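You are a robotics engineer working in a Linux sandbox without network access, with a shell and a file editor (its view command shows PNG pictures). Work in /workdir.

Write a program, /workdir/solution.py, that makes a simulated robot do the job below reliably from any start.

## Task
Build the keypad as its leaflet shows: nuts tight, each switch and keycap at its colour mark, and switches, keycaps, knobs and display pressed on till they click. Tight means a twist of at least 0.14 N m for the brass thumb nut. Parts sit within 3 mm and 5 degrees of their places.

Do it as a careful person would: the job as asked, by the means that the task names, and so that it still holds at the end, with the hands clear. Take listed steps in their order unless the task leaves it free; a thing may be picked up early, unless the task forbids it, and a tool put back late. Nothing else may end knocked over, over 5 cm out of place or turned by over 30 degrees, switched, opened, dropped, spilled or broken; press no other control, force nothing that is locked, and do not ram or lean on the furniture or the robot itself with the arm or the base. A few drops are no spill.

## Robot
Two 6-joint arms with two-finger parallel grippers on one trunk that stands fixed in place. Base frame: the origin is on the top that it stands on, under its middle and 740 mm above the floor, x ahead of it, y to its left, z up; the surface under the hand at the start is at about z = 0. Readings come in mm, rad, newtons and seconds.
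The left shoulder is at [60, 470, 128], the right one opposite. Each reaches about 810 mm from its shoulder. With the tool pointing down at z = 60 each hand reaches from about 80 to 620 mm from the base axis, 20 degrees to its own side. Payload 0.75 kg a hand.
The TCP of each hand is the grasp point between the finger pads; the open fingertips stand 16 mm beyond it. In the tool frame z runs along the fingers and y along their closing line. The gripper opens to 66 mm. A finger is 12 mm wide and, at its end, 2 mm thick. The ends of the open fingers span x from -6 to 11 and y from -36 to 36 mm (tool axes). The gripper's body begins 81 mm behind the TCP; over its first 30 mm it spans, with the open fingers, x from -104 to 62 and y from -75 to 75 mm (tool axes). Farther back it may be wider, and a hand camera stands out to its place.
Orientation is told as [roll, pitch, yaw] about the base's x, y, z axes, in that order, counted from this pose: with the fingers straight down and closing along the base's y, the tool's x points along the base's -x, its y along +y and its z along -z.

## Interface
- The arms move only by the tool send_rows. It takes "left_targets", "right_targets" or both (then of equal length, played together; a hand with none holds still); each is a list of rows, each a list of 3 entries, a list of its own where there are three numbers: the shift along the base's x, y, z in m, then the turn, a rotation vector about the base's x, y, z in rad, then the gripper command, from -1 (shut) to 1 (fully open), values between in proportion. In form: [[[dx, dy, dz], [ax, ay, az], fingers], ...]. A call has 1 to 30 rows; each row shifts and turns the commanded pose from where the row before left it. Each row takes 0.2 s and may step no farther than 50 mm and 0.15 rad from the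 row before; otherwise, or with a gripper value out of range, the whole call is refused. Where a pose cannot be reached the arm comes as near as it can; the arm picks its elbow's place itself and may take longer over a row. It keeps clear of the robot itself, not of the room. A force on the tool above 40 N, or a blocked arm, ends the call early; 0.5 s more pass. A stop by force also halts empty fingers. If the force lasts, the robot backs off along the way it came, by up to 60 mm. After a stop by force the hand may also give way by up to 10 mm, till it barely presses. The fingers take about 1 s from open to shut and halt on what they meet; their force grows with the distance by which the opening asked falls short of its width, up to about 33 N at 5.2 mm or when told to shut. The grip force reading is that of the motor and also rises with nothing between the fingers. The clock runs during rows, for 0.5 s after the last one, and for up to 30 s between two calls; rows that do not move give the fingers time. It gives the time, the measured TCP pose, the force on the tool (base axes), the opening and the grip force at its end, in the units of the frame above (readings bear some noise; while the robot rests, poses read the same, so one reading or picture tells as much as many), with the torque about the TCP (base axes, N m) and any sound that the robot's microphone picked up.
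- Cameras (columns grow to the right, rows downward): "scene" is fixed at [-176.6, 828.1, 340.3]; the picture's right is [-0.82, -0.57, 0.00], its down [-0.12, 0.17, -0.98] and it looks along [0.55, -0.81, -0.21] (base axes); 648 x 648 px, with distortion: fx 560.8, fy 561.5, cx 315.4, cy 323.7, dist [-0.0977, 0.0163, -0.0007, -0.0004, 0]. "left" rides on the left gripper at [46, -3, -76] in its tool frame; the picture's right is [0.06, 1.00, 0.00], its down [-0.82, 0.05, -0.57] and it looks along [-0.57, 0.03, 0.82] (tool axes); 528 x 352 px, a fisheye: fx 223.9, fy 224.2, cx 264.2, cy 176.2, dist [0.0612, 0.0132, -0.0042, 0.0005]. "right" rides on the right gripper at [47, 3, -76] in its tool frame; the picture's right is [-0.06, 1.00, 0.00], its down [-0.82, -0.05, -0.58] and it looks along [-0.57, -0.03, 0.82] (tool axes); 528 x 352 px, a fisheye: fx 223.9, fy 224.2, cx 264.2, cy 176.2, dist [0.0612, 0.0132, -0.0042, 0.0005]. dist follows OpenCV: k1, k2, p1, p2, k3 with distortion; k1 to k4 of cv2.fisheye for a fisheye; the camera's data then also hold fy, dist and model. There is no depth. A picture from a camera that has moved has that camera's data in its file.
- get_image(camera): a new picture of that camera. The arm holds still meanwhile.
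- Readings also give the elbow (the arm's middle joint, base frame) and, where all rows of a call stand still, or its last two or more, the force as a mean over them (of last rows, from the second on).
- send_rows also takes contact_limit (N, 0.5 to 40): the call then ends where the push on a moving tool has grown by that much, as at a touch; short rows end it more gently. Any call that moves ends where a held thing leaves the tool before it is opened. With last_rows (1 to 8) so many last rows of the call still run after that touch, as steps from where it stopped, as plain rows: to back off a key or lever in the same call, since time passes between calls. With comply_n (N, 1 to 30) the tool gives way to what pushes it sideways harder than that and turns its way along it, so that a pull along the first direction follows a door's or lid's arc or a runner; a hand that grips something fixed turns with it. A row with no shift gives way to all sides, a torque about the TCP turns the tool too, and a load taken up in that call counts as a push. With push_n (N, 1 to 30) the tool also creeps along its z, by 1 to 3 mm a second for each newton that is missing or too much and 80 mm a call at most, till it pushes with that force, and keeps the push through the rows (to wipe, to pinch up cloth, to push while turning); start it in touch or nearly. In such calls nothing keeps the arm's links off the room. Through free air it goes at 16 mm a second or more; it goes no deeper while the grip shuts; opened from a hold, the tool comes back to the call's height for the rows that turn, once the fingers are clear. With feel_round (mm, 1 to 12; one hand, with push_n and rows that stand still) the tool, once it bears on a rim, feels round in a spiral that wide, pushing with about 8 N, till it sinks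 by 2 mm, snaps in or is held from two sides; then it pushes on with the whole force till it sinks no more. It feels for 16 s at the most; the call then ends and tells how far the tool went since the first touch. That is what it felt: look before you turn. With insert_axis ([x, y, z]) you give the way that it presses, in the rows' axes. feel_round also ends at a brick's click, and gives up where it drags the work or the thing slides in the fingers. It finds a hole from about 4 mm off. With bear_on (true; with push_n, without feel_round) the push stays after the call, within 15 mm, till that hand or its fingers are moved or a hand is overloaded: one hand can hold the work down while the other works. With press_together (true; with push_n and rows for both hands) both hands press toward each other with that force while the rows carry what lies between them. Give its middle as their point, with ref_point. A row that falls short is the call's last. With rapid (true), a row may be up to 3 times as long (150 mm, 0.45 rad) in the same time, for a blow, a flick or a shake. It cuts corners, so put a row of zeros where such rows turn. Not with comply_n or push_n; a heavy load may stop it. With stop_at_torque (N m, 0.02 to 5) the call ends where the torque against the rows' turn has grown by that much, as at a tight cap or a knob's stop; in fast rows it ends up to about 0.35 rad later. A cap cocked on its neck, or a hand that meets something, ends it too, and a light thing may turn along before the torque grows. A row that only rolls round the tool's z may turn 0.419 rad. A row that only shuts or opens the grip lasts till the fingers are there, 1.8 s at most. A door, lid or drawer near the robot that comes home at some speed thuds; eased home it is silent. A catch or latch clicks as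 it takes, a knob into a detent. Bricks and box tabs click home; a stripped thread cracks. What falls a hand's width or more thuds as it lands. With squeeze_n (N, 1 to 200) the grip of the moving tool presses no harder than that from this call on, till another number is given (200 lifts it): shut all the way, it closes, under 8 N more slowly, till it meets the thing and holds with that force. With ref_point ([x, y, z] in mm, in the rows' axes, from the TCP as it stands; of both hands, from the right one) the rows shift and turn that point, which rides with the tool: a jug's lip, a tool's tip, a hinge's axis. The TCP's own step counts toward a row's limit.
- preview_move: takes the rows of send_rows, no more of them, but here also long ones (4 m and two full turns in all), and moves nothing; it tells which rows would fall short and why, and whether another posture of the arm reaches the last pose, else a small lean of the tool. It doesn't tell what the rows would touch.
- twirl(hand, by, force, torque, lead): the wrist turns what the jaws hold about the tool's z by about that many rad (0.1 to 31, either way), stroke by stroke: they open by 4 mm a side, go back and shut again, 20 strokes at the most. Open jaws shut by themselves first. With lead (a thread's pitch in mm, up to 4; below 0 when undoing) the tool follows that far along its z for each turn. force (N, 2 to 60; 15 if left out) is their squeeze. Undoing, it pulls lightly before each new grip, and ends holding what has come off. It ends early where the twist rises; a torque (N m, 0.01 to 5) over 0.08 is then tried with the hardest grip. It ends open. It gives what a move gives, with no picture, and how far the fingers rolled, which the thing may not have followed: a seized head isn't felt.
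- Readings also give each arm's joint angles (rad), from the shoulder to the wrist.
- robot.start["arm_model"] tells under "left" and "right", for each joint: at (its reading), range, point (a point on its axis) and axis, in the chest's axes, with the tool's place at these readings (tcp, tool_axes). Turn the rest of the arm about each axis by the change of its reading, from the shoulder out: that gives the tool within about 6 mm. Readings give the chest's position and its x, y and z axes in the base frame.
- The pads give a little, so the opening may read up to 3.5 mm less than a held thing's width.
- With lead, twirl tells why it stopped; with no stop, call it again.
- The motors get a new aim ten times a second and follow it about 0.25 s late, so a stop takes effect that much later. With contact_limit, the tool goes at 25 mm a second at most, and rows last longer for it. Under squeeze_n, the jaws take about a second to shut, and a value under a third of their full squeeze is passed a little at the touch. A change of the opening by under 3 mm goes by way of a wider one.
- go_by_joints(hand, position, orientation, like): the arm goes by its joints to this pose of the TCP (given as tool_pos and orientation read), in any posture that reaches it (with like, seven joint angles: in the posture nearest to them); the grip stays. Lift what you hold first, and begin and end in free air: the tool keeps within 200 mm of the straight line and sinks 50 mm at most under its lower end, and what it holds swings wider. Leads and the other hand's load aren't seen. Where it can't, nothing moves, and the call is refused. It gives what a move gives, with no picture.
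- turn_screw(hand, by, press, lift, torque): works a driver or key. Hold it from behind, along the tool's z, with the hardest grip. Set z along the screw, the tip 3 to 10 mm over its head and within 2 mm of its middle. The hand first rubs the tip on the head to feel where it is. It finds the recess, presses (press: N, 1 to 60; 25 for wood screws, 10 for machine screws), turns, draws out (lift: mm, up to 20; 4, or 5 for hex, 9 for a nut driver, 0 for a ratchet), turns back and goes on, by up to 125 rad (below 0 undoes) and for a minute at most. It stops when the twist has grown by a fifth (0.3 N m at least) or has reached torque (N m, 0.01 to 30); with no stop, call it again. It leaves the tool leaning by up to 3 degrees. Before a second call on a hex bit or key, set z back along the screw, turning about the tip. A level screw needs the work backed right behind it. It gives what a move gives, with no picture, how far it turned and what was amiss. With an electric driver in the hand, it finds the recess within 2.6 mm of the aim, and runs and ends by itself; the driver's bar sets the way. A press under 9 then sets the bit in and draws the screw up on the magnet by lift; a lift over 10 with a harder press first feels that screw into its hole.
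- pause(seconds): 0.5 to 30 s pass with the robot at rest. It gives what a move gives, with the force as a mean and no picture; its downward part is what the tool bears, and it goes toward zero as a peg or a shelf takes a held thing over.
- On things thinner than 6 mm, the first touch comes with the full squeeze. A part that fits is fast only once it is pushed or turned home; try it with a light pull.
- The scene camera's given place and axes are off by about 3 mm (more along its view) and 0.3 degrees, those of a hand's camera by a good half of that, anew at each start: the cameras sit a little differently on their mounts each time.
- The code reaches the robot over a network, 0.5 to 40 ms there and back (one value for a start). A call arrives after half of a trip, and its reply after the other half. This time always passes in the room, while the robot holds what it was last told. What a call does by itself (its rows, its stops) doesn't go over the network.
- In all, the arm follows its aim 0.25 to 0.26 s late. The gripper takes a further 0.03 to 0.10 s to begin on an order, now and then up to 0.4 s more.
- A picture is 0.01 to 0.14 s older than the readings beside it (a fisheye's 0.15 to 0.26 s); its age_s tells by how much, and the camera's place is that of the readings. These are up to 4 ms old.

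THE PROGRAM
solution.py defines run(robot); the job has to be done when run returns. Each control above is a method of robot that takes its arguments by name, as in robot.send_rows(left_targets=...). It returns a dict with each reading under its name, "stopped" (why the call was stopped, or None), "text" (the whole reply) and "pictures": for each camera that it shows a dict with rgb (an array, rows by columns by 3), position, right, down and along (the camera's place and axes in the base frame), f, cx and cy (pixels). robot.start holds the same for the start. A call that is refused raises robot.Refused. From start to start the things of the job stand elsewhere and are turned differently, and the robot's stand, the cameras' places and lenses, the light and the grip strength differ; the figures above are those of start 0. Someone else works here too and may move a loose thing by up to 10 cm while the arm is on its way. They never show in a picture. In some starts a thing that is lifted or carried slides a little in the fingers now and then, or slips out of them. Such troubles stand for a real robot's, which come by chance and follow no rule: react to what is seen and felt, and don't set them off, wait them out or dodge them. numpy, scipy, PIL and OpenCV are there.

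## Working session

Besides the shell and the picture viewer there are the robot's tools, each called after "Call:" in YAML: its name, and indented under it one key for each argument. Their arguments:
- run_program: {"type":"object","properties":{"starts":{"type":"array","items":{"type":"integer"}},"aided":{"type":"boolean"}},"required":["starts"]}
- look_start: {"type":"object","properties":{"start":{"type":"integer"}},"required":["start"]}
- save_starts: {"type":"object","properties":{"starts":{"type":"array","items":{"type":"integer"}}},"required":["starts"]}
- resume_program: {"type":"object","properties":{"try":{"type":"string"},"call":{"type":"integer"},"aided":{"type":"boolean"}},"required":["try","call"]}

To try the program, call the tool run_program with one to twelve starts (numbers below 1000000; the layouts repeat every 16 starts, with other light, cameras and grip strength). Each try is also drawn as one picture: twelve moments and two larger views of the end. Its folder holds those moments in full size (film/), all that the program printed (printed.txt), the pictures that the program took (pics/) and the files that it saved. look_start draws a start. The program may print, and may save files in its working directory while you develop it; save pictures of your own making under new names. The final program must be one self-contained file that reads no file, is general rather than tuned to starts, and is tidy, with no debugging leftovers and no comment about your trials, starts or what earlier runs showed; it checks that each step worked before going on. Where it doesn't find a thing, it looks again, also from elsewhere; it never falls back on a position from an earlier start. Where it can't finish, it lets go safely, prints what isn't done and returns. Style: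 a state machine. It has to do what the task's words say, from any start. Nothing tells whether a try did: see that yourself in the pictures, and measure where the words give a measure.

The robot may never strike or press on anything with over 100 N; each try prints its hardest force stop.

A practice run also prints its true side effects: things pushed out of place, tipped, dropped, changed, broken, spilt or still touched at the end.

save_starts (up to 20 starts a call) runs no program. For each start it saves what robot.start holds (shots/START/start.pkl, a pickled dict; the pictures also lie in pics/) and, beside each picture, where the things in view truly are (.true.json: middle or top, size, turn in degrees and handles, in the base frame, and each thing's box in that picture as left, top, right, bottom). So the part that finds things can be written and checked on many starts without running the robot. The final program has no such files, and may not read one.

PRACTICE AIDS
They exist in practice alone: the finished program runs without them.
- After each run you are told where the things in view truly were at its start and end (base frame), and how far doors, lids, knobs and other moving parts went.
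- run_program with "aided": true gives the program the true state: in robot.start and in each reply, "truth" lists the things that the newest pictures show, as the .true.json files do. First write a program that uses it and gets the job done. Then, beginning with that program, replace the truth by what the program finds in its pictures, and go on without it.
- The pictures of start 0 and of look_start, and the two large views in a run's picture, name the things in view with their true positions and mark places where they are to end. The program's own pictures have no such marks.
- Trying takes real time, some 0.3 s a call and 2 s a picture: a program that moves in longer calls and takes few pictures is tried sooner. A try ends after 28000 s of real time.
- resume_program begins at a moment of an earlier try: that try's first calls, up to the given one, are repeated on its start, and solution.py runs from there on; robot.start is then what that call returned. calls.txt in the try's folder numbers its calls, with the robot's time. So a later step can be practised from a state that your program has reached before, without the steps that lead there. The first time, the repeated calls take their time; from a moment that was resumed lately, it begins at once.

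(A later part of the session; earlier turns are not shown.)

```bash
cd /workdir; cat src/p_job.py | sed -n 1,330p
```

```text
# ---------------------------------------------------------------- the job

MOST_FAILURES = 9
GOOD_SHARE = 0.35       # of a large part's outline that a picture has to bear out
SMALL_PARTS_REGION = np.array([(10, -580), (515, 110)])
BOARDS_REGION = np.array([(60, -120), (540, 450)])


class Step:
    """One board or small part that goes onto the case, or, without a place there, only out of its way."""

    def __init__(self, part, at=None, under=None, near=None):
        self.part, self.under, self.failures = part, under, 0
        self.near = near    # where to fetch it from, if that matters
        self.board = part if isinstance(part, Board) else None
        if self.board:
            self.name, self.seat = part.name, pose(part.seat)
        else:
            self.kind, self.name = part[0], f"{part[1]} {part[0]}"
            self.shape, self.fitting = SHAPES[self.kind], FITTINGS[self.kind]
            self.seat = None if at is None else pose((*at, self.fitting.home))


def leaflet_steps():
    steps = []
    for board in BOARDS:
        steps.append(Step(board, under=steps[-1] if steps else None))
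    plate = steps[-1]
    steps += [Step(("nut", "brass"), (x, STUD_Y), plate) for x in STUD_X]
    switches = [Step(("switch", colour), (KEY_X[colour], STUD_Y), plate) for colour in COLOURS]
    steps += switches + [Step(("cap", switch.part[1]), switch.seat[:2, 3], switch) for switch in switches]
    steps.append(Step(("display", "purple"), apply(pose(CIRCUIT.seat), HEADER.mean(axis=0))[:2], plate))
    return steps + [Step(("knob", "grey"), CIRCUIT.seat[:2] + at, plate) for at in ENCODERS]


class Job:
    """The state machine. Each state is a method that returns the next state."""

    def __init__(self, robot):
        self.robot = robot
        self.left, self.right = Arm(robot, "left"), Arm(robot, "right")
        self.arm = self.left            # the arm at work; all poses are as this arm sees them
        self.to_do, self.done, self.left_undone = leaflet_steps(), [], []
        self.case = self.case_goal = self.mat = None
        self.case_moves = 0
        self.boards = {}                # where each loose board was last seen
        self.sightings = []
        self.target = None              # the sighting being fetched, with its pictures and its pose
        self.grip = self.held = None    # the grip in use, and the pose of the held part in the tool's frame

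    def run(self):
        state = self.survey
        while state:
            try:
                state = state()
            except (Trouble, self.robot.Refused) as trouble:
                log('TROUBLE',trouble)  #dbg
                print(f"trouble in {state.__name__}: {trouble}")
                if state == self.finish or not self.to_do or self.mat is None:
                    break
                self.step.failures += 1
                state = self.finish if self.step.failures > 2 * MOST_FAILURES else self.recover
        missing = [step.name for step in self.left_undone + self.to_do]
        print("not done: " + ", ".join(missing) if missing else "the keypad is built")

    @property
    def step(self):
        return self.to_do[0]

    # ------------------------------------------------------------ what lies where

    def keypad(self):
        """The case with all that is on it by now."""
        blocks = [block(apply(step.seat, square(*step.shape.size)), step.fitting.home) for step in self.done if not step.board]
        return stack([step.board for step in self.done if step.board], blocks)

    def obstacles(self, but=None):
        """Boxes around the mat, the keypad and the loose small parts."""
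        along = self.mat[1] - self.mat[0]
        boxes = [(level(self.mat[0], np.arctan2(along[1], along[0])), [(0, 0, -20), (np.linalg.norm(along), 840, MAT_TOP)])]
        boxes += [(self.case, corners) for corners in self.keypad().blocks + [block(square(*CASE.size), -20)]]
        boxes += [(self.case, block(circle(6, STUD_TOP, (x, STUD_Y)), 0)) for x in STUD_X]
        for sighting in self.sightings:
            score, part = sighting.best()
            if sighting is not but and score > 0.75:
                boxes.append((sighting.fits[part][1], block(square(*SHAPES[part[0]].size + 2), -10)))
            elif sighting is not but and sighting.clearness > 0.25:
                boxes.append((pose(sighting.at), block(square(22, 22, 8), -20)))
        return boxes

    def free_spot(self, near):
        """A bare place on the mat, close to a point."""
        def cost(spot):
            room = [np.linalg.norm((spot - sighting.at)[:2]) - 12 for sighting in self.sightings]
            room += [inside(self.mat, spot), -inside(footprint(CASE, self.case), spot), 540 - reach_of("right", spot)]
            return shortfall(np.array(room) / 42) + np.linalg.norm((spot - near)[:2]) / 600

        return min(ground_grid((210, -350), (420, 0), MAT_TOP, 12.0).reshape(-1, 3), key=cost)

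    def look_past(self, view):
        """The picture without the pixels of the thing in the hand."""
        if self.held is not None:
            corners = self.step.board.rim if self.step.board else self.step.shape.corners
            view.blank(apply(view.tool @ self.held, corners))
        return view

    def locate(self, views, board, floor, region):
        """Searches pictures for a large part, which may lean. Returns its pose and whether that is borne out."""
        frame = search_board(views, board, floor, region)[1]
        lean = (0.15, 0.03) if board in BOARDS else (0.01, 0.01)
        frame, share = follow_outlines(views, board, frame, (8, 8, 10, *lean, 0.05), (12, 8, 6, 4, 3, 2, 2))
        log('  locate',board.name,ps(frame),'%.2f'%share,*follow_outlines.last)  #dbg
        return frame, share > 0.7 * GOOD_SHARE

    def search(self, board, last_seen, floor):
        """Looks for a large part where it was last seen, then all over the arm's side. Returns its pose."""
        for all_over in (False, True):
            views = [self.look_past(view) for view in look_from(self.arm, SURVEYS[self.arm.side] * all_over)]
            at = (self.locate(views, board, floor, BENCH)[0] if all_over else last_seen)[:3, 3]
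            views = []
            for _ in range(3):
                views.append(self.look_past(look_at(self.arm, at, 105, views)))
                frame, sure = self.locate(views, board, floor, at[:2] + [[-170], [170]])
                if sure and len(views) > 1:
                    return frame
                at = (at + frame[:3, 3]) / 2
        raise Trouble(f"the {board.name} is not to be seen")

    def find_case(self):
        self.case = self.search(self.keypad(), self.case, MAT_TOP + CASE_FEET)

    def measure_case(self):
        """Takes a picture and updates the case's pose from it. Returns the picture."""
        view = self.arm.look()
        past = self.look_past(copy(view))
        for reaches in ((6, 4, 3, 2, 2), (16, 12, 8, 6, 4, 3, 2, 2)):
            frame, share = follow_outlines([past], self.keypad(), level(self.case[:3, 3], yaw_of(self.case)),
                                           (4, 4, 3, 0.006, 0.006, 0.03), reaches)
            log('  case #%d'%view.n,ps(frame),'%.2f'%share,*follow_outlines.last)  #dbg
            if share > GOOD_SHARE:
                self.case = frame
                return view
        self.arm.rise(30)
        self.find_case()
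        raise Trouble("the case was not where it had been")

    def use(self, arm):
        if arm is not self.arm:
            park(self.arm)
            self.arm = arm
            self.find_case()

    def sight(self, views, region):
        """Replaces the sightings in a region by those in these pictures."""
        outside = [old for old in self.sightings if np.any(old.at[:2] < region[0]) or np.any(old.at[:2] > region[1])]
        self.sightings = outside + find_sightings(views, footprint(CASE, self.case), region)

    def look_around(self, at):
        views = []
        for _ in range(3):
            views.append(look_at(self.arm, at, 100, views))
        self.sight(views, np.clip(at[:2] + [[-130], [130]], *SMALL_PARTS_REGION))

    # ------------------------------------------------------------ states: the course of the job

    def survey(self):
        views = calibrate(self.left)
        self.boards = {board: self.locate(views, board, 15, BOARDS_REGION)[0] for board in BOARDS}
        self.arm = self.right
        views = calibrate(self.right)
        self.mat = find_mat(views)
        self.case, sure = self.locate(views, CASE, MAT_TOP + CASE_FEET, BENCH)
        if not sure:
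            self.find_case()
        self.sight(views, SMALL_PARTS_REGION)
        return self.choose_step

    def choose_step(self):
        while self.to_do and (self.step.failures > MOST_FAILURES or self.step.under in self.left_undone):
            self.left_undone.append(self.to_do.pop(0))
        if not self.to_do:
            return self.finish
        if self.step.seat is not None and self.case_moves < 8 and self.plan_case():
            return self.clear_way
        self.use(self.left if self.step.board else self.right)
        return self.fetch_board if self.step.board else self.find_part

    def plan_case(self):
        """Whether the case has to be moved, and where to."""
        for_boards, margin = self.step.board is not None, 0.9 if self.done or self.case_moves else 0.3
        now = awkwardness(self.case, for_boards, self.mat)
        if now < margin:
            return False
        self.case_goal = place_for_case(self.case, for_boards, self.mat,
                                        [point for board, frame in self.boards.items() for point in apply(frame, board.rim)],
                                        [sighting.at for sighting in self.sightings if sighting.best()[0] > 0.75])
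        return now > awkwardness(self.case_goal, for_boards, self.mat) + margin

    def clear_way(self):
        """Has a small part set aside if it lies where the case is to go."""
        self.case_moves += 1
        for sighting in self.sightings:
            score, part = sighting.best()
            if score > 0.75 and self.case_moves < 5 and in_the_way(self.case, self.case_goal, sighting.at)[0]:
                self.to_do.insert(0, Step(part, near=sighting.at))
                return self.choose_step
        return self.move_case

    def step_done(self):
        log('DONE',self.step.name,'failures',self.step.failures)  #dbg
        self.done.append(self.to_do.pop(0))
        return self.choose_step

    def recover(self):
        """Lifts the hand clear, and goes on with or without the part in it."""
        self.arm.rise(40)
        if self.held is None:
            if self.arm.gap == 0:
                self.arm.set_gap(40)
            return self.choose_step
        if not self.arm.holds(self.grip.width):
            return self.lose_part
        if self.step.board:
            return self.lay_board
        return self.set_part_down if self.step.failures % 3 == 0 or self.step.seat is None or not self.grip.direct else self.check_hold

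    def lose_part(self):
        """The part has left the fingers; it is looked for where it may have fallen."""
        at = apply(self.arm.true_pose(), self.held[:3, 3])
        print(f"the {self.step.name} slipped out of the fingers")
        self.held = None
        self.arm.set_gap(FULL_OPENING)
        if not self.step.board:
            self.look_around((at + self.target.at) / 2)
        return self.choose_step

    def finish(self):
        if self.held is not None:
            self.let_go()
        self.arm.rise(30)
        park(self.arm)

    def let_go(self):
        """Puts whatever is in the hand down on the mat."""
        tool = self.arm.true_pose()
        at = self.free_spot(tool[:3, 3]) if self.arm is self.right else np.array([300, 130, MAT_TOP])
        self.arm.arrive(pose(at + 25 * UP - apply(tool, self.held[:3, 3])) @ tool)
        self.arm.feel_down(45)
        self.arm.set_gap(self.grip.gap)
        self.held = None

    # ------------------------------------------------------------ states: the case and the boards

    def move_case(self):
        """Carries the case by its rim to where both arms reach it; once it is loaded, it is slid there."""
        self.use(min((self.left, self.right), key=lambda arm: reach_of(arm.side, apply(self.case, (0, 32, 0)))))
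        arm, goal = self.arm, self.case_goal
        grip = min(rim_grips(), key=lambda tool: strain(arm.side, self.case @ tool) + strain(arm.side, goal @ tool))
        log('  goal',arm.side,ps(goal),'strain',[round(strain(arm.side,f@grip),2) for f in(self.case,goal)])  #dbg
        arm.gap = 24
        arm.arrive(raised(self.case @ grip, 50))
        self.measure_case()
        arm.land(raised(self.case @ grip, 8), 1.5)
        arm.feel_down(14)
        arm.shift(3 * UP)
        arm.set_gap(0)
        if arm.holds(7):
            lift = 5 if self.done else 38
            arm.shift(lift * UP, pace=6)
            aim = arm.to_read(goal @ grip)
            aim[2, 3] = arm.aim[2, 3]
            stopped = arm.follow(line(arm.aim, aim, 15))
            self.case = arm.true_pose() @ inverse(grip)
            if not stopped:
                arm.shift((3 - lift) * UP, pace=5, rest=1)
        arm.set_gap(24)
        arm.rise(50)
        self.find_case()
        return self.choose_step

    def fetch_board(self):
        arm, board = self.arm, self.step.board
        arm.gap = FULL_OPENING
        lying = self.boards[board]
        if self.step.failures:
            lying = self.boards[board] = self.search(board, lying, 20)
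        if board is DAMPER and np.sin(yaw_of(lying)) > 0:
            lying = lying @ level((0, 0, 0), np.pi)
        seat = self.case @ self.step.seat
        tool, width = min(board_grips(board), key=lambda grip: strain(arm.side, lying @ grip[0]) + strain(arm.side, seat @ grip[0]))
        self.grip = Grip(0, lying, tool, width, width + 14, True)
        arm.go(raised(seat @ tool @ pose((40, 0, 0)), 42))
        self.measure_case()
        arm.arrive(raised(lying @ tool @ pose((30, 0, 0)), 40))
        lying, share = follow_outlines([arm.look()], board, lying, (6, 6, 4, 0.02, 0.01, 0.05), (12, 8, 6, 4, 3, 2, 2))
        log('  board',ps(lying),'%.2f'%share,*follow_outlines.last)  #dbg
        if share < GOOD_SHARE:
            raise Trouble(f"the {board.name} is not where it had been")
        arm.gap = self.grip.gap
        arm.land(raised(lying @ tool, 10), 1.2)
        arm.sink_to((lying @ tool)[2, 3])
        arm.set_gap(0)
        if not arm.holds(width):
            arm.set_gap(self.grip.gap)
            raise Trouble(f"the fingers missed the {board.name}")
        self.held = inverse(arm.true_pose()) @ lying
        return self.lay_board

    def measure_board(self, view, spreads, reaches):
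        """Updates the pose of the board in the hand."""
        if not self.arm.holds(self.grip.width):
            raise Trouble(f"the {self.step.name} is no longer in the hand")
        frame, share = follow_outlines([view], self.step.board, view.tool @ self.held, spreads, reaches)
        log('  held #%d'%view.n,ps(inverse(view.tool@self.held)@frame),'%.2f'%share,*follow_outlines.last,'to seat',ps(inverse(self.case@self.step.seat)@frame))  #dbg
        if share > GOOD_SHARE:
            self.held = inverse(view.tool) @ frame
        return share > GOOD_SHARE

    def lay_board(self):
        """Lowers the board over the studs and lets go just above its seat."""
        arm, step = self.arm, self.step

        def goal(height):
            return raised(self.case @ step.seat @ inverse(self.held), height)

        arm.arrive(goal(38), over=80, pace=30)
        view = arm.look()
        if not (self.measure_board(view, (2, 2, 2, 0.03, 0.03, 0.02), (6, 4, 3, 2, 2))
```

```bash
cd /workdir; cat src/p_job.py | sed -n 331,610p
```

```text
                or self.measure_board(view, (6, 6, 6, 0.1, 0.1, 0.05), (20, 14, 10, 6, 4, 3, 2, 2))):
            raise Trouble(f"the {step.name} has shifted in the fingers")
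        hover = STUD_TOP - step.seat[2, 3] + 4.5
        for _ in range(3):
            arm.land(goal(hover), 0.6)
            self.measure_board(arm.look(), (1, 1, 1, 0.01, 0.01, 0.01), (5, 3, 2, 2))
            if np.linalg.norm(step_to(arm.true_pose(), goal(hover))[:2]) < 1.0:
                break
        arm.sink_to(goal(2.5)[2, 3])
        arm.set_gap(self.grip.width + 8)
        self.held = None
        arm.rise(45)
        return self.check_board

    def check_board(self):
        arm, step = self.arm, self.step
        self.boards[step.board] = self.case @ step.seat
        view = arm.look()
        frame, share = follow_outlines([view], step.board, self.case @ step.seat, (3, 3, 3, 0.03, 0.03, 0.02))
        off = step_to(self.case @ step.seat, frame)
        log('  laid #%d'%view.n,ps(inverse(self.case@step.seat)@frame),'%.2f'%share,*follow_outlines.last)  #dbg
        if share < GOOD_SHARE or np.linalg.norm(off[:2]) > 4 or off[2] > 3.5 or np.linalg.norm(off[3:]) > 0.045:
            raise Trouble(f"the {step.name} does not lie on its seat")
        del self.boards[step.board]
        return self.step_done

    # ------------------------------------------------------------ states: fetching a small part

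    def find_part(self):
        """Takes a close look at the likeliest sighting of the part."""
        arm, part = self.arm, self.step.part
        arm.gap = FULL_OPENING
        likely = [sighting for sighting in self.sightings if part not in sighting.ruled_out and sighting.rating(part) > 0.33]
        if self.step.near is not None:
            likely = [sighting for sighting in likely if np.linalg.norm(sighting.at - self.step.near) < 25]
            if not likely:
                self.to_do.pop(0)
                return self.choose_step
        if not likely:
            self.sight(look_from(arm, SURVEYS[arm.side]), SMALL_PARTS_REGION)
            raise Trouble(f"the {self.step.name} had to be searched for anew")
        sighting = self.target = max(likely, key=lambda entry: entry.rating(part))
        expected = sighting.best()[0] > 0.75
        sighting.ruled_out.add(part)
        sighting.inspect(lambda earlier: look_at(arm, sighting.at, 35, earlier), part)
        log('  inspect',part,sighting.at.round(),[v.n for v in sighting.views],{p[0][:3]+p[1][:3]:round(f[0],2) for p,f in sighting.fits.items() if p},ps(sighting.fits[part][1]) if part in sighting.fits else '')  #dbg
        score, seen = sighting.best()
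        if seen == part and score > 0.68:
            sighting.ruled_out.clear()
            return self.pick_part
        if expected and score < 0.68:
            self.look_around(sighting.at)
            raise Trouble(f"the {self.step.name} is not where it had been")
        return self.find_part

    def pick_part(self):
        arm, step, sighting = self.arm, self.step, self.target
        frame = sighting.fits[step.part][1]
        on_mat = inside(self.mat, sighting.at) > (4 if tilt_of(frame) > 0.12 else -3.5)
        lift = MAT_TOP * on_mat - step.shape.lowest(frame)
        options = grips(arm.side, step.kind, raised(frame, lift * (abs(lift) < 5)), self.obstacles(but=sighting))
        grip = next((grip for grip in options[:16] if arm.can_go(raised(grip.part @ grip.tool, 3))), None)
        if grip is None:
            raise Trouble(f"there is no way to take hold of the {step.name}")
        log('  grip cost %.2f'%grip.cost,'direct',grip.direct,'gap',grip.gap,ps(grip.part@grip.tool@hand_down((0,0,0))))  #dbg
        arm.gap, frame = grip.gap, grip.part
        arm.arrive(raised(frame @ grip.tool, 35))
        lean = 0.1 * (tilt_of(frame) > 0.12)
        for height in (apply(frame, step.shape.corners)[:, 2].max() + 3 - apply(frame @ grip.tool, finger_ends(20))[:, 2].min(), 4):
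            sighting.views.append(arm.look())
            frame = frame if lean else level(frame[:3, 3], yaw_of(frame))
            frame = fit_shape(patches_of(sighting.views, step.kind, frame), step.part, frame,
                              (3, 3, 3, lean, lean, max(lean, 0.15 * bool(step.shape.period))), (2, 1, 0, 0))
            score = likeness(sighting.views[-1:], step.kind, frame)
            log('  pre #%d'%sighting.views[-1].n,ps(frame),'%.2f'%score)  #dbg
            if score < 0.4:
                raise Trouble(f"the {step.name} has moved")
            arm.land(raised(frame @ grip.tool, height), 1.2 if height > 4 else 0.8)
        arm.sink_to((frame @ grip.tool)[2, 3])
        arm.set_gap(0)
        if not arm.holds(grip.width):
            arm.set_gap(grip.gap)
            raise Trouble(f"the fingers missed the {step.name}")
        # The pads centre and square the part; they leave its place and its lean along their faces as it was.
        off = step_to(inverse(grip.tool), inverse(arm.true_pose()) @ frame)
        self.grip, self.held = grip, nudged(inverse(grip.tool), off * (1, 0, 1, 0, 1, 0))
        log('  shut',arm.reading('opening'),'off',off.round(2))  #dbg
        self.sightings.remove(sighting)
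        arm.shift(35 * UP, pace=12)
        return self.check_hold if grip.direct and step.seat is not None else self.set_part_down

    def measure_part(self):
        """Updates the pose of the part in the hand. Returns how far it has turned in the fingers."""
        arm, step = self.arm, self.step
        if not arm.holds(self.grip.width):
            raise Trouble(f"the {step.name} is no longer in the hand")
        view = arm.look().in_tool()
        patches = patches_of([view], step.kind, self.held)
        loose = fit_shape(patches, step.part, self.held, (4, 0.5, 4, 0.01, 0.15, 0.01), (4, 3, 2, 1, 0, 0, 0))
        turned = abs(step_to(self.held, loose)[4])
        prior = self.held.copy()
        prior[:3, 3] = apply(loose, step.shape.middle) - prior[:3, :3] @ step.shape.middle
        tight = fit_shape(patches, step.part, prior, (2, 0.5, 2, 0, 0, 0), (1, 0, 0))
        log('  hold #%d'%view.n,'loose',(step_to(self.held,loose)*[1,1,1,57,57,57]).round(1),'%.2f'%likeness([view],step.kind,loose),'tight',step_to(self.held,tight)[:3].round(1),'%.2f'%likeness([view],step.kind,tight),'at',tight[:3,3].round(1))  #dbg
        self.held = loose if turned > 0.1 else tight
        return turned

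    def set_part_down(self):
        """Stands the part on a bare place, as upright as it goes, to take it anew from there."""
        arm, step = self.arm, self.step
        spot = self.free_spot(np.array([300, -230, 0]))
        goal = setting_down(arm.side, step.kind, self.held, spot, self.obstacles())
        arm.arrive(raised(goal, 35))
        self.measure_part()
        goal = setting_down(arm.side, step.kind, self.held, spot, self.obstacles())
        log('  set down',ps(goal@self.held),'tool',ps(goal@hand_down((0,0,0))))  #dbg
        arm.arrive(raised(goal, 20), over=0)
        arm.land(raised(goal, 6), 2.0)
        arm.feel_down(12)
        frame = arm.true_pose() @ self.held
        arm.set_gap(self.grip.width + 10)
        self.held = None
        self.sightings.append(Sighting(apply(frame, step.shape.middle), 0.5, {step.part: (0.76, frame)}, disturbed=True))
        step.failures += 1
        arm.rise(45)
        return self.choose_step

    # ------------------------------------------------------------ states: mounting a small part

    def mounting_pose(self, height):
        """The tool pose that has the held part this high over where it first meets its seat."""
        step = self.step
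        entry = self.case @ raised(step.seat, step.fitting.entry - step.fitting.home + height)
        # The camera sees the case best when it looks from the middle toward the nearer end.
        outward = np.pi * (step.seat[0, 3] < 0)
        tools = [entry @ level((0, 0, 0), outward + turn) @ inverse(self.held) for turn in (0, np.pi)]
        return tools[strain(self.arm.side, tools[0]) > strain(self.arm.side, tools[1]) + 0.4]

    def check_hold(self):
        """Measures the part in the fingers against the bare mat beside the keypad."""
        tool = self.mounting_pose(20)
        tool[:2, 3] = self.free_spot(tool[:3, 3])[:2]
        self.arm.go(tool, over=75)
        self.measure_part()
        off = step_to(inverse(self.grip.tool), self.held)
        if abs(off[0]) > 4 or not -3 < off[2] < 3.5 or abs(off[4]) > 0.1:
            return self.set_part_down
        return self.align_part

    def align_part(self):
        arm = self.arm
        arm.arrive(self.mounting_pose(25), over=75)
        self.measure_case()
        for attempt in range(3):
            arm.land(self.mounting_pose(6), 0.55)
            if not attempt:
                self.measure_case()
            miss = step_to(arm.true_pose(), self.mounting_pose(6))
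            log('  hover miss',(miss*[1,1,1,57,57,57]).round(1))  #dbg
            if np.linalg.norm(miss[:2]) < 0.7 and abs(miss[2]) < 3:
                break
        if not arm.holds(self.grip.width):
            raise Trouble(f"the {self.step.name} is no longer in the hand")
        return self.run_nut_down if self.step.kind == "nut" else self.press_part

    def above_seat(self):
        return (inverse(self.case @ self.step.seat) @ self.arm.true_pose() @ self.held)[:3, 3]

    def press_part(self):
        arm, step = self.arm, self.step
        travel = step.fitting.entry - step.fitting.home
        snapped = arm.press(step.fitting.force, travel + 12)
        log('  pressed',snapped,self.above_seat().round(1),arm.sounds)  #dbg
        if not snapped and self.above_seat()[2] > 0.35 * travel:
            raise Trouble(f"the {step.name} did not go in")
        arm.set_gap(self.grip.width + 7)
        self.held = None
        arm.rise(40)
        return self.check_part if snapped else self.press_from_above

    def press_from_above(self):
        """Pushes a part that has gone in but has not snapped, with the shut fingers."""
        arm, step = self.arm, self.step
        top = grip_pose(apply(self.case @ step.seat, step.shape.height * UP), yaw_of(arm.true_pose() @ hand_down((0, 0, 0))))
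        arm.set_gap(0)
        arm.land(raised(top, 8), 0.8)
        snapped = arm.press(step.fitting.force + 4, 14)
        log('  top press',snapped,(inverse(top)@arm.true_pose())[:3,3].round(1),arm.sounds)  #dbg
        arm.rise(40)
        arm.set_gap(40)
        return self.check_part if snapped else self.take_back

    def take_back(self):
        """The part is not home, so it counts as a loose part that lies on the keypad."""
        frame = self.case @ self.step.seat
        self.sightings.append(Sighting(apply(frame, self.step.shape.middle), 0.5, {self.step.part: (0.76, frame)}, disturbed=True))
        raise Trouble(f"the {self.step.name} is not home")

    def check_part(self):
        step = self.step
        view = self.measure_case()
        frame = self.case @ step.seat
        patches = patches_of([view], step.kind, frame)
        fit=fit_shape(patches,step.part,frame,(2,2,3,0,0,0),(2,1,0,0));log('  seated',paint_of(patches,step.kind,frame),'%.2f'%likeness([view],step.kind,frame),(inverse(frame)@fit)[:3,3].round(1))  #dbg
        return self.step_done

    # ------------------------------------------------------------ states: the nuts

    def regrip_nut(self, squeeze):
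        """Opens the fingers, rolls back, and shuts them again around the stud."""
        arm = self.arm
        arm.set_gap(28)
        off = apply(self.case @ self.step.seat, (0, 0, 5.5)) - apply(arm.true_pose(), (FINGER_MIDDLE - NUT_OFF_MIDDLE, 0, FINGERTIP))
        arm.shift(np.clip(0.4 * off, -2, 2))
        arm.roll_to(-2.2)
        arm.set_gap(0, squeeze)
        log('    regrip off',off.round(1),'op',arm.reading('opening'))  #dbg
        return arm.holds(self.step.shape.size[0])

    def run_nut_down(self):
        """Turns the nut with a light grip until it goes hard."""
        arm = self.arm
        if self.held is not None:
            if not arm.sure_of_aim or not arm.feel_down(11):
                raise Trouble("the nut did not meet the stud")
            log('  on stud',self.above_seat().round(1))  #dbg
            if np.linalg.norm(self.above_seat()[:2]) > 1.2 and self.step.failures < 4:
                raise Trouble("the nut came down beside the stud's middle")
            self.held = None
            arm.set_gap(0, 15)
        for _ in range(14):
            if arm.roll_to(2.5, stop_at_torque=0.1) or not self.regrip_nut(15):
                break
        return self.take_nut_anew

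    def take_nut_anew(self):
        """Looks at the nut on its stud and centres the fingers around it."""
        arm, step = self.arm, self.step
        arm.set_gap(32)
        arm.rise(45)
        yaw = yaw_of(self.case) + np.pi * (step.seat[0, 3] < 0)

        def around_nut():
            return grip_pose(apply(self.case @ step.seat, (0, 0, 4)), yaw) @ pose((NUT_OFF_MIDDLE, 0, 0))

        arm.arrive(raised(around_nut(), 32), over=0.1)
        view = self.measure_case()
        seat = self.case @ step.seat
        score, frame = guesses(view, apply(seat, step.shape.middle), "nut", seat[2, 3], (0,), 8)[0]
        log('  nut on stud %.2f'%score,(inverse(seat)@frame)[:3,3].round(1))  #dbg
        if score < 0.45 or np.linalg.norm(step_to(seat, frame)[:2]) > 4.5:
            return self.take_back
        arm.land(raised(around_nut(), 3), 0.8)
        arm.sink_to(around_nut()[2, 3])
        return self.tighten_nut

    def tighten_nut(self):
        """Turns the nut with the hardest grip until the twist stays high and the fingers slip on it."""
        arm, twists = self.arm, []
        while len(twists) < 8 and self.regrip_nut(200):
            stopped = arm.roll(0.9, 0.1)
            twists.append(float(arm.reading("torque")[2]))
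            log('    twist',twists[-1],stopped or '')  #dbg
            if stopped:
                break
            if sum(twist > 0.13 for twist in twists[-4:]) >= 3:
                arm.set_gap(32)
                arm.rise(45)
                return self.step_done
            if len(twists) > 2 and max(twists[-3:]) < 0.11:
                break
        self.step.failures += 1
        if self.step.failures > MOST_FAILURES:
            arm.set_gap(32)
            raise Trouble("the nut does not go tight")
        return self.run_nut_down if arm.sure_of_aim and self.regrip_nut(15) else self.take_nut_anew


def run(robot):
    Job(robot).run()
```

```bash
cd /workdir; cat src/m_arm.py src/n_survey.py src/o_plan.py
```

```text
# ---------------------------------------------------------------- moving an arm

FULL_OPENING = 66.0
TRAVEL_HEIGHT = 90.0
LONGEST_SPAN = 598.0        # from shoulder to wrist
STIFFNESS = np.array([400.0, 400.0, 180.0, 60.0, 60.0, 10.0])     # of the joints, in N m for each rad
UP = np.array([0, 0, 1.0])
GRIPPER_BODY = np.array([(x, sign * y, -81) for x, y in ((-104, 25), (-25, 75), (25, 75), (62, 25)) for sign in (1, -1)])
SIDE_WALL, LEAFLETS = 615.0, 575.0      # the y and the x that the hand's body has to stay within


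class Trouble(Exception):
    """A step did not work out."""


def raised(frame, by):
    return pose(by * UP) @ frame


def reach_of(side, points):
    """How far points lie from a shoulder, seen from above."""
    return np.linalg.norm(np.asarray(points)[..., :2] - SHOULDERS[side][:2], axis=-1)


def outward_at(side, frame):
    return unit(np.r_[frame[:2, 3] - SHOULDERS[side][:2], 0])


def span_of(side, tool):
    return np.linalg.norm(apply(tool, (0, 0, -WRIST_TO_TCP)) - SHOULDERS[side])


def eased(side, tool, longest=LONGEST_SPAN):
    """The pose, leant outward about the TCP as far as it takes to come within the arm's reach."""
    for _ in range(160):
        if span_of(side, tool) > longest:
            tool = nudged(tool, np.r_[0, 0, 0, 0.005 * np.cross(outward_at(side, tool), UP)])
    return tool


def line(start, goal, pace):
    """Poses along the straight way from start to goal, pace mm apart at most."""
    step = step_to(start, goal)
    count = int(np.ceil(max(np.linalg.norm(step[:3]) / pace, np.linalg.norm(step[3:]) / 0.1, 1)))
    return [nudged(start, step * k / count) for k in range(1, count + 1)]


def grip_pose(at, yaw=0.0, lean=0.0):
    """The tool pose that has the middle of the fingertips at this point, leaning about their closing line."""
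    return hand_down(at, yaw) @ pose(turn=(0, lean, 0)) @ pose((-FINGER_MIDDLE, 0, -FINGERTIP))


def shortfall(room):
    """The cost of too little room: 0 from a room of 1 up, 1 where there is none."""
    return float(np.sum(np.maximum(1 - np.asarray(room), 0) ** 2))


def strain(side, tool):
    """How near a tool pose comes to the arm's limits and to the room: 0 when easy, above 1 when not to be used."""
    joints = joints_for(side, tool)
    if joints is None:
        return 100.0
    body = apply(tool, GRIPPER_BODY)
    elbow = abs(SHOULDERS[side][1] + 300 * np.sin(joints[1]) * np.sin(joints[0]))
    to_feet = min(np.linalg.norm(body[:, :2] - middle, axis=1).min() - radius for middle, radius in FEET)
    return shortfall([(LONGEST_SPAN - span_of(side, tool)) / 45, (3.0 - joints[2]) / 0.3, (1.7 - abs(joints[3])) / 0.5,
                      (2.15 - joints[4]) / 0.2, (joints[4] - 0.15) / 0.2, (2.9 - abs(joints[5])) / 0.5,
                      (SIDE_WALL - 15 - elbow) / 40, (SIDE_WALL - np.abs(body[:, 1]).max()) / 30,
                      (body[:, 2].min() - 28) / 15, to_feet / 25, (LEAFLETS - body[:, 0].max()) / 50])


def sweep(side, start, goal, pace):
    """Poses between two poses, along which all joints turn evenly."""
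    ends = [joints_for(side, eased(side, frame)) for frame in (start, goal)]
    if any(joints is None for joints in ends):
        raise Trouble(f"the {side} arm does not reach there")

    def poses(count):
        return [chain(side, joints)[0] for joints in np.linspace(*ends, count + 1)]

    coarse = poses(8)
    steps = np.linalg.norm(np.reshape([step_to(a, b) for a, b in zip(coarse, coarse[1:])], (8, 2, 3)), axis=2)
    return poses(int(np.ceil(8 * np.max(steps / (pace, 0.135)) + 1e-6)))[1:]


def way_out(side, frame):
    """Two poses that lead from near the robot's feet to where the hand can turn freely."""
    drawn_out = pose(outward_at(side, frame) * max(260 - reach_of(side, frame[:3, 3]), 0)) @ frame
    swing = pose(SHOULDERS[side], (0, 0, 0.05 * np.sign(SHOULDERS[side][1]))) @ pose(-SHOULDERS[side])
    swung = drawn_out
    while np.linalg.norm(swung[:2, 3]) < 200:
        swung = swing @ swung
    return [drawn_out, swung]


class Arm:
    """One arm with its camera. Goals are true poses; the calibration turns them into commands."""

    def __init__(self, robot, side):
        self.robot, self.side = robot, side
        self.calibration = Calibration(side)
        self.gains = (1, 1, 1)
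        self.reply = robot.start
        self.aim = self.read_pose()     # the commanded pose
        self.sure_of_aim = False
        self.lag = np.zeros(6)          # how far the joints stay behind their aim at the end of a descent
        self.gap = FULL_OPENING
        self.sounds = ""

    def reading(self, name):
        return np.array(self.reply[f"{self.side}_{name}"])

    def read_pose(self):
        frame = hand_down(self.reading("tool_pos"))
        frame[:3, :3] = Rotation.from_euler("xyz", self.reading("orientation")).as_matrix() @ frame[:3, :3]
        return frame

    def true_pose(self):
        return self.calibration.to_true(self.read_pose())

    def to_read(self, goal):
        for longest in (604, 598, 590, 580):
            read = self.calibration.to_read(eased(self.side, goal, longest))
            if read is not None:
                return eased(self.side, read)
        raise Trouble(f"the {self.side} arm does not reach there")

    def look(self):
        picture = self.robot.get_image(camera=self.side)["pictures"][self.side]
        return View(picture, self.calibration, float(self.reading("opening")), self.gains)

    def rows(self, aims):
        fingers = float(np.clip(2 * self.gap / FULL_OPENING - 1, -1, 1))
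        steps = [step_to(a, b) for a, b in zip([self.aim] + aims, aims)]
        return {f"{self.side}_targets": [[(step[:3] / 1000).tolist(), step[3:].tolist(), fingers] for step in steps]}

    def follow(self, aims, **options):
        """Sends one row for each commanded pose. Returns why the arm stopped early, if it did."""
        for begin in range(0, len(aims), 30):
            batch = [eased(self.side, aim) for aim in aims[begin:begin + 30]]
            self.reply = self.robot.send_rows(**self.rows(batch), **options)
            self.sounds += "".join(row for row in self.reply["text"].splitlines() if row.startswith("heard"))
            stopped = self.reply["stopped"] or ("out of reach" if "out of reach" in self.reply["text"] else None)
            if stopped:
                self.aim, self.sure_of_aim = self.read_pose(), False
                return stopped
            self.aim = batch[-1]
        return None

    def take_command(self):
        """Makes the commanded pose a known one again; the hand has to be in free air."""
        aim = eased(self.side, raised(self.read_pose(), 10))
        orientation = Rotation.from_matrix((aim @ hand_down((0, 0, 0)))[:3, :3]).as_euler("xyz")
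        self.reply = self.robot.go_by_joints(hand=self.side, position=aim[:3, 3].tolist(),
                                             orientation=orientation.tolist(),
                                             like=self.reading("joint angles").tolist())
        self.aim, self.sure_of_aim = aim, True

    def move(self, aims):
        stopped = self.follow(aims)
        if stopped:
            raise Trouble(f"the {self.side} arm was stopped on its way: {stopped}")

    def shift(self, step, pace=20.0, rest=0, **options):
        """Shifts (and turns) the commanded pose in a straight line."""
        aims = line(self.aim, nudged(self.aim, np.r_[step, np.zeros(6 - len(step))]), pace)
        return self.follow(aims + aims[-1:] * rest, **options)

    def rise(self, by, pace=15.0):
        """Lifts the hand into free air."""
        self.shift(by * UP, pace)
        if not self.sure_of_aim:
            self.take_command()

    def way_to(self, aim, over, pace):
        """Commanded poses that lead up to the height over, across, and down to the aim."""
        start, end = (eased(self.side, raised(frame, max(over - frame[2, 3], 0))) for frame in (self.aim, aim))
        stops = [start, end]
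        if np.linalg.norm(step_to(start, end) / (90, 90, 500, 0.4, 0.4, 0.4)) > 1:
            stops[1:1] = way_out(self.side, start) + way_out(self.side, end)[::-1]
        aims = line(self.aim, start, 25) if start[2, 3] > self.aim[2, 3] + 1 else []
        for before, after in zip(stops, stops[1:]):
            aims += [] if np.allclose(before, after) else sweep(self.side, before, after, pace)
        return aims + (line(end, aim, 25) if end[2, 3] > aim[2, 3] + 1 else [aim])

    def can_go(self, goal):
        """Whether the way to this pose keeps clear of the robot itself."""
        aims = self.way_to(self.to_read(goal), TRAVEL_HEIGHT, 40.0)
        if all(np.linalg.norm(aim[:2, 3] - middle) > radius + 150 for aim in aims for middle, radius in FEET):
            return True
        rows = self.rows(aims[::-(1 + len(aims) // 30)][::-1])
        return "every row is in reach" in self.robot.preview_move(**rows)["text"]

    def go(self, goal, over=TRAVEL_HEIGHT, pace=40.0):
        """Moves to about this pose, crossing at the height over or higher."""
        self.move(self.way_to(self.to_read(goal), over, pace))

    def land(self, goal, tolerance=0.5, over=0.0, pace=40.0, attempts=4):
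        """Comes down onto this pose, and again until it is within tolerance. Returns the step that is left.

        Coming from a leaning, turned pose above, all joints take up their friction the same way each time."""
        read = self.to_read(goal)
        for attempt in range(attempts):
            aim = nudged(read, self.lag)
            above = nudged(aim, np.r_[32 * UP, 0.05 * outward_at(self.side, read) + 0.03 * UP])
            way = self.way_to(above, over, pace) if over and not attempt else line(self.aim, above, 20)
            self.move(way + [above] * 2 + line(above, raised(aim, 11), 7) + line(raised(aim, 11), aim, 3) + [aim])
            miss = step_to(self.read_pose(), read)
            self.lag = self.lag + miss * (0.6 if attempt else 1)
            if np.linalg.norm(miss * (1, 1, 0.25, 30, 30, 60)) < tolerance * (1 + attempt / 4):
                break
        return miss

    def arrive(self, goal, over=TRAVEL_HEIGHT, pace=40.0):
        """Comes down onto a pose in free air at a new place, and learns the joints' lag there."""
        self.lag = np.zeros(6)
        self.land(goal, over=over, pace=pace, attempts=1)

    def sink_to(self, height, beyond=3.0):
        """Lowers the tool to this true height, aiming at most beyond mm deeper. Returns how far above it stays."""
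        left = self.true_pose()[2, 3] - height
        room = left + beyond
        while left > 0.5 and room > 0.3:
            step = min(max(left - 0.7, 0.8), room)
            self.move(line(self.aim, raised(self.aim, -step), 3.0) + [raised(self.aim, -step)])
            room, left = room - step, self.true_pose()[2, 3] - height
        return left

    def set_gap(self, gap, squeeze=200):
        self.gap = min(gap, FULL_OPENING)
        self.follow([self.aim] * 2, squeeze_n=squeeze)

    def holds(self, width):
        return self.gap == 0 and max(width - 4, 2) < self.reading("opening") < width + 2

    def roll(self, by, step=0.41, **options):
        """Turns the tool about its own axis. Returns why it stopped early, if it did."""
        count = int(np.ceil(abs(by) / step))
        aims = [self.aim @ level((0, 0, 0), by * k / count) for k in range(1, count + 1)]
        return self.follow(aims + aims[-1:], **options)

    def roll_to(self, angle, step=0.41, **options):
        return self.roll(angle - joints_for(self.side, self.aim)[5], step, **options)

    def push(self):
        return float(self.reading("contact_force")[2])

    def feel_down(self, depth, force=3.0):
        """Lowers the tool until it bears on something, by this depth at most. Returns whether it does."""
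        free, top = self.push(), self.read_pose()[2, 3]
        clearance = self.aim[2, 3] - top
        while top - self.read_pose()[2, 3] < depth:
            self.move([raised(self.aim, -2.5)] * 3)
            lost = clearance - (self.aim[2, 3] - self.read_pose()[2, 3])
            if self.push() - free > force and lost > 1 or lost > 8:
                return True
        return False

    def press(self, force, depth):
        """Bears straight down until something snaps, up to this force and depth, and eases off again.

        Returns whether it snapped."""
        start, free, top = self.aim, self.push(), self.read_pose()[2, 3]
        joints = joints_for(self.side, start)
        tool, axes, places = chain(self.side, joints)
        # Under a load the soft joints would also push sideways, unless the aim gives way with them.
        give = step_to(start, chain(self.side, joints - np.cross(axes, tool[:3, 3] - places)[:, 2] / 1000 / STIFFNESS)[0])
        self.sounds, load = "", 0.0
        for sunk in np.arange(2.5, depth + 1.5 * force, 2.5):
            self.move([nudged(raised(start, -sunk), 0.45 * max(load - 6, 0) * give * (1, 1, 0, 1, 1, 1))] * 3)
            load = self.push() - free
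            log('    press %.1f down %.1f F %s'%(sunk,top-self.read_pose()[2,3],self.reading('contact_force')))  #dbg
            if "snap" in self.sounds or load > force or top - self.read_pose()[2, 3] > depth:
                break
        eased_off = raised(start, self.read_pose()[2, 3] - top)
        self.move(line(self.aim, eased_off, 8.0))
        return "snap" in self.sounds and "pop" not in self.sounds


# ---------------------------------------------------------------- looking over the bench

# Where each hand looks from, as x, y, z and yaw.
SURVEYS = {
    "left": [(400, 290, 150, 0), (290, 290, 150, 0), (300, 290, 90, 1.57), (380, 250, 90, 0.3), (400, 130, 150, 0),
             (330, 250, 100, -1.57), (330, 100, 150, -1.57), (280, 20, 130, -1.57), (200, 120, 150, -1.57),
             (250, 280, 100, -2.9), (250, 100, 130, -0.5), (300, 400, 150, 0)],
    "right": [(330, -430, 150, 0), (400, -300, 150, 0), (400, -150, 150, 0), (300, -30, 150, 0.6),
              (330, -60, 130, 1.57), (230, -60, 150, 1.57), (230, -170, 150, 1.57), (230, -300, 150, 1.57),
              (260, -420, 150, 1.57), (250, -330, 100, 2.9), (200, -170, 100, 2.9), (300, -250, 80, 1.57),
              (320, -220, 80, 0), (330, -300, 80, -1.57), (200, -250, 150, -1.57), (260, -480, 150, -1.57)]}
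# The height at which each hand sees things of a strong colour, and how unsure that is.
COLOUR_HEIGHTS = {
    "left": {"pink": (22, 1), "orange": (25, 2), "green": (16, 8)},
    "right": {"red": (13, 3), "yellow": (13, 2), "green": (13, 3), "blue": (13, 3), "orange": (25, 2), "purple": (12, 3)}}


def look_from(arm, stops):
    """Takes a picture from each stop."""
    views = []
    for *at, yaw in stops:
        arm.go(hand_down(at, yaw), over=75)
        views.append(arm.look())
    return views


def calibrate(arm):
    """Looks over the arm's side of the bench and fits the calibration to the pictures, which it returns."""
    arm.take_command()
    views = look_from(arm, SURVEYS[arm.side])
    fit_mount(arm.calibration, views)
    arm.gains = white_balance(views)
    for view in views:
        view.refresh(arm.gains)
    align_views(arm.calibration, views, COLOUR_HEIGHTS[arm.side])
    for view in views:
        view.refresh(arm.gains)
    return views


def park(arm):
    *at, yaw = SURVEYS[arm.side][-1]
    arm.go(hand_down(at, yaw), over=110)


def look_at(arm, at, height, earlier=()):
    """Takes a picture of this point from the easiest pose whose camera is well away from those of earlier views."""
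    options = []
    for yaw, lean, back in product(np.arange(12) * np.pi / 6, (0, 0.25, 0.5), (0, 35, 70)):
        tool = grip_pose(at + height * UP, yaw, lean) @ pose((back, 0, 0))
        camera = apply(tool, arm.calibration.mount[:3, 3])
        cost = strain(arm.side, tool) + lean + back / 60 + 0.02 * np.linalg.norm(turn_of(tool @ inverse(arm.aim)))
        options.append((cost + shortfall([np.linalg.norm(camera - view.camera[:3, 3]) / 80 for view in earlier]) * 3, tool))
    for cost, tool in sorted(options, key=first)[:12]:
        if cost < 3 and arm.can_go(tool):
            arm.go(tool)
            return arm.look()
    raise Trouble(f"the {arm.side} hand cannot look at {at.round()}")


# ---------------------------------------------------------------- choosing grips and places

# For each kind of part: how high above its underside the fingertips take it, the height of its underside in the
# case's frame where it first meets its seat and when it is home, and the hardest push to give it.
Fitting = namedtuple("Fitting", "tips entry home force")
FITTINGS = {"nut": Fitting(2.5, STUD_TOP, 16.6, 0), "switch": Fitting(6.5, 16.6, 11.6, 16),
            "cap": Fitting(3, 26.6, 22.6, 14), "display": Fitting(2, 15.6, 11.6, 18), "knob": Fitting(3, 30, 20, 18)}
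NUT_OFF_MIDDLE = 2.5    # a nut is held nearer to the tool's axis than the middle of the fingertips is
# part is the pose of the part, tool that of the tool in the part's frame; direct grips are fit for mounting it.
Grip = namedtuple("Grip", "cost part tool width gap direct")


def clearance(points, boxes):
    """How far the points stay from the table and from boxes, each a pose and two corners; below 0 inside."""
    least = points[:, 2].min()
    for frame, (low, high) in boxes:
        local = (points - frame[:3, 3]) @ frame[:3, :3]
        beyond = np.maximum(low - local, local - high)
        least = min(least, np.min(np.linalg.norm(np.maximum(beyond, 0), axis=1) + np.minimum(beyond.max(axis=1), 0)))
    return least


def finger_ends(gap):
    """Points on the outside of the fingers' ends, in the tool's frame."""
    rings = [(16.2, -1.4, 8.5, 2), (9, -4, 10, 5), (2, -6.5, 11.3, 8), (-10, -11, 13.7, 13.5)]
    return np.array([(x, sign * (gap / 2 + y), z) for z, back, front, thick in rings
                     for x in np.linspace(back, front, 3) for y in (0, thick) for sign in (1, -1)])


def crowding(tool, gap, boxes):
    """The cost of the fingers and the gripper's body coming near to other things."""
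    return shortfall([clearance(apply(tool, finger_ends(gap)), boxes) / 2.2, clearance(apply(tool, GRIPPER_BODY), boxes) / 12])


def grips(side, kind, frame, boxes):
    """The ways to take hold of a small part, the best first."""
    shape, options = SHAPES[kind], []
    if not shape.period and tilt_of(frame) > 0.1:
        frame = frame @ level((0, 0, 0), np.arctan2(-frame[2, 0], frame[2, 1]))
    for quarter in np.arange(0, 3.99, 1 if shape.period else 1 / 3):
        lengthwise = kind == "display" and quarter % 2 == 1
        part = frame @ level((0, 0, 0), (quarter - lengthwise) * np.pi / 2)
        width = shape.size[0 if lengthwise else 1]
        tools = [(grip_pose(shape.middle, lengthwise * np.pi / 2, lean) @ pose((0, 0, depth)), 1 + abs(lean) - depth / 8, False)
                 for lean in np.radians(range(-150, 151, 10)) for depth in (3, 1, -1)]
        if tilt_of(frame) < 0.12 and lengthwise == (kind == "display"):
            tool = grip_pose(FITTINGS[kind].tips * UP, lengthwise * np.pi / 2)
            tools.append((tool @ pose((NUT_OFF_MIDDLE * (kind == "nut"), 0, 0)), 0, True))
        for tool, cost, direct in tools:
            if (part @ tool)[2, 2] < -0.6:
                cost += 2 * strain(side, part @ tool) + 2 * abs((part @ tool)[2, 1])
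                options += [Grip(cost + crowding(part @ tool, width + room, boxes) + extra, part, tool, width, width + room, direct)
                            for room, extra in ((15, 0), (7, 0.4)) if cost < 6]
    return sorted(options, key=first)


def setting_down(side, kind, held, at, boxes):
    """The tool pose that sets a held part down on this point as nearly upright as the arm can."""
    options = []
    for yaw, lean in product(np.arange(12) * np.pi / 6, np.arange(-0.85, 0.66, 0.05)):
        tool = grip_pose(at, yaw, lean)
        lowest = min(SHAPES[kind].lowest(tool @ held), apply(tool, finger_ends(20))[:, 2].min())
        tool = raised(tool, at[2] - lowest)
        cost = 3 * tilt_of(tool @ held) + strain(side, tool) + strain(side, raised(tool, 60))
        options.append((cost + shortfall([clearance(apply(tool, GRIPPER_BODY), boxes) / 15]), tool))
    return min(options, key=first)[1]


def board_grips(board):
    """The tool poses in a board's frame that hold it, with the width between the fingers."""
    if board is CIRCUIT:
        return [(grip_pose(np.r_[HEADER.mean(axis=0)[:2], 0.8], yaw), 5.0) for yaw in (0, np.pi)]
    return [(grip_pose((-32 * np.cos(yaw), 0, -1.5), yaw), board.size[1]) for yaw in (0, np.pi)]


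def rim_grips():
    return [grip_pose((0, 32, 10.8), yaw) for yaw in (0, np.pi)]


def footprint(board, frame):
    return apply(frame, square(*board.size[:2]))


def awkwardness(case, boards_left, mat):
    """How badly the case lies for the arms that have to work on it."""
    ends = apply(case, [(x, y + CIRCUIT.seat[1], 0) for x, y in ENCODERS])
    room = [(575 - reach_of("right", ends).max()) / 35, (ends[:, 0].min() - 150) / 40, (440 - ends[:, 0].max()) / 30,
            (min(inside(mat, corner) for corner in footprint(CASE, case)) + 15) / 20]
    if boards_left:
        room.append((575 - reach_of("left", apply(case, [(0, 14, 0), (0, STUD_Y, 0)])).max()) / 30)
    return shortfall(room)


def beside_case(case, points):
    """How far points lie outside the case, seen from above."""
    local = (np.reshape(points, (-1, 3)) - case[:3, 3]) @ case[:3, :2]
    return np.linalg.norm(np.maximum(np.abs(local) - CASE.size[:2] / 2, 0), axis=1)


def in_the_way(case, goal, points):
    """Which small parts, given by their middles, the case would touch on its way or crowd at its goal."""
    passing = np.min([beside_case(frame, points) for frame in line(case, goal, 20)], axis=0)
    return (passing < 12) | (beside_case(goal, points) < 32)


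def place_for_case(case, boards_left, mat, boards, parts):
    """A pose for the case that the arms reach well and that keeps clear of boards and parts, given as points."""
    options = []
    for x, y, yaw in product(range(250, 371, 10), range(-110, 41, 10), np.radians(range(-60, 61, 10))):
        goal = level((x, y, case[2, 3]), yaw_of(case) + wrap(yaw - yaw_of(case), np.pi))
        way = np.linalg.norm(step_to(case, goal) * (1, 1, 0, 0, 0, 100))
        near_boards = shortfall(beside_case(goal, boards).min(initial=100) / 15 - 0.5)
        options.append((awkwardness(goal, boards_left, mat) + near_boards + way / 3000, goal))
    options = [(cost + 0.15 * in_the_way(case, goal, parts).sum(), goal) for cost, goal in sorted(options, key=first)[:100]]
    return min(options, key=first)[1]
```

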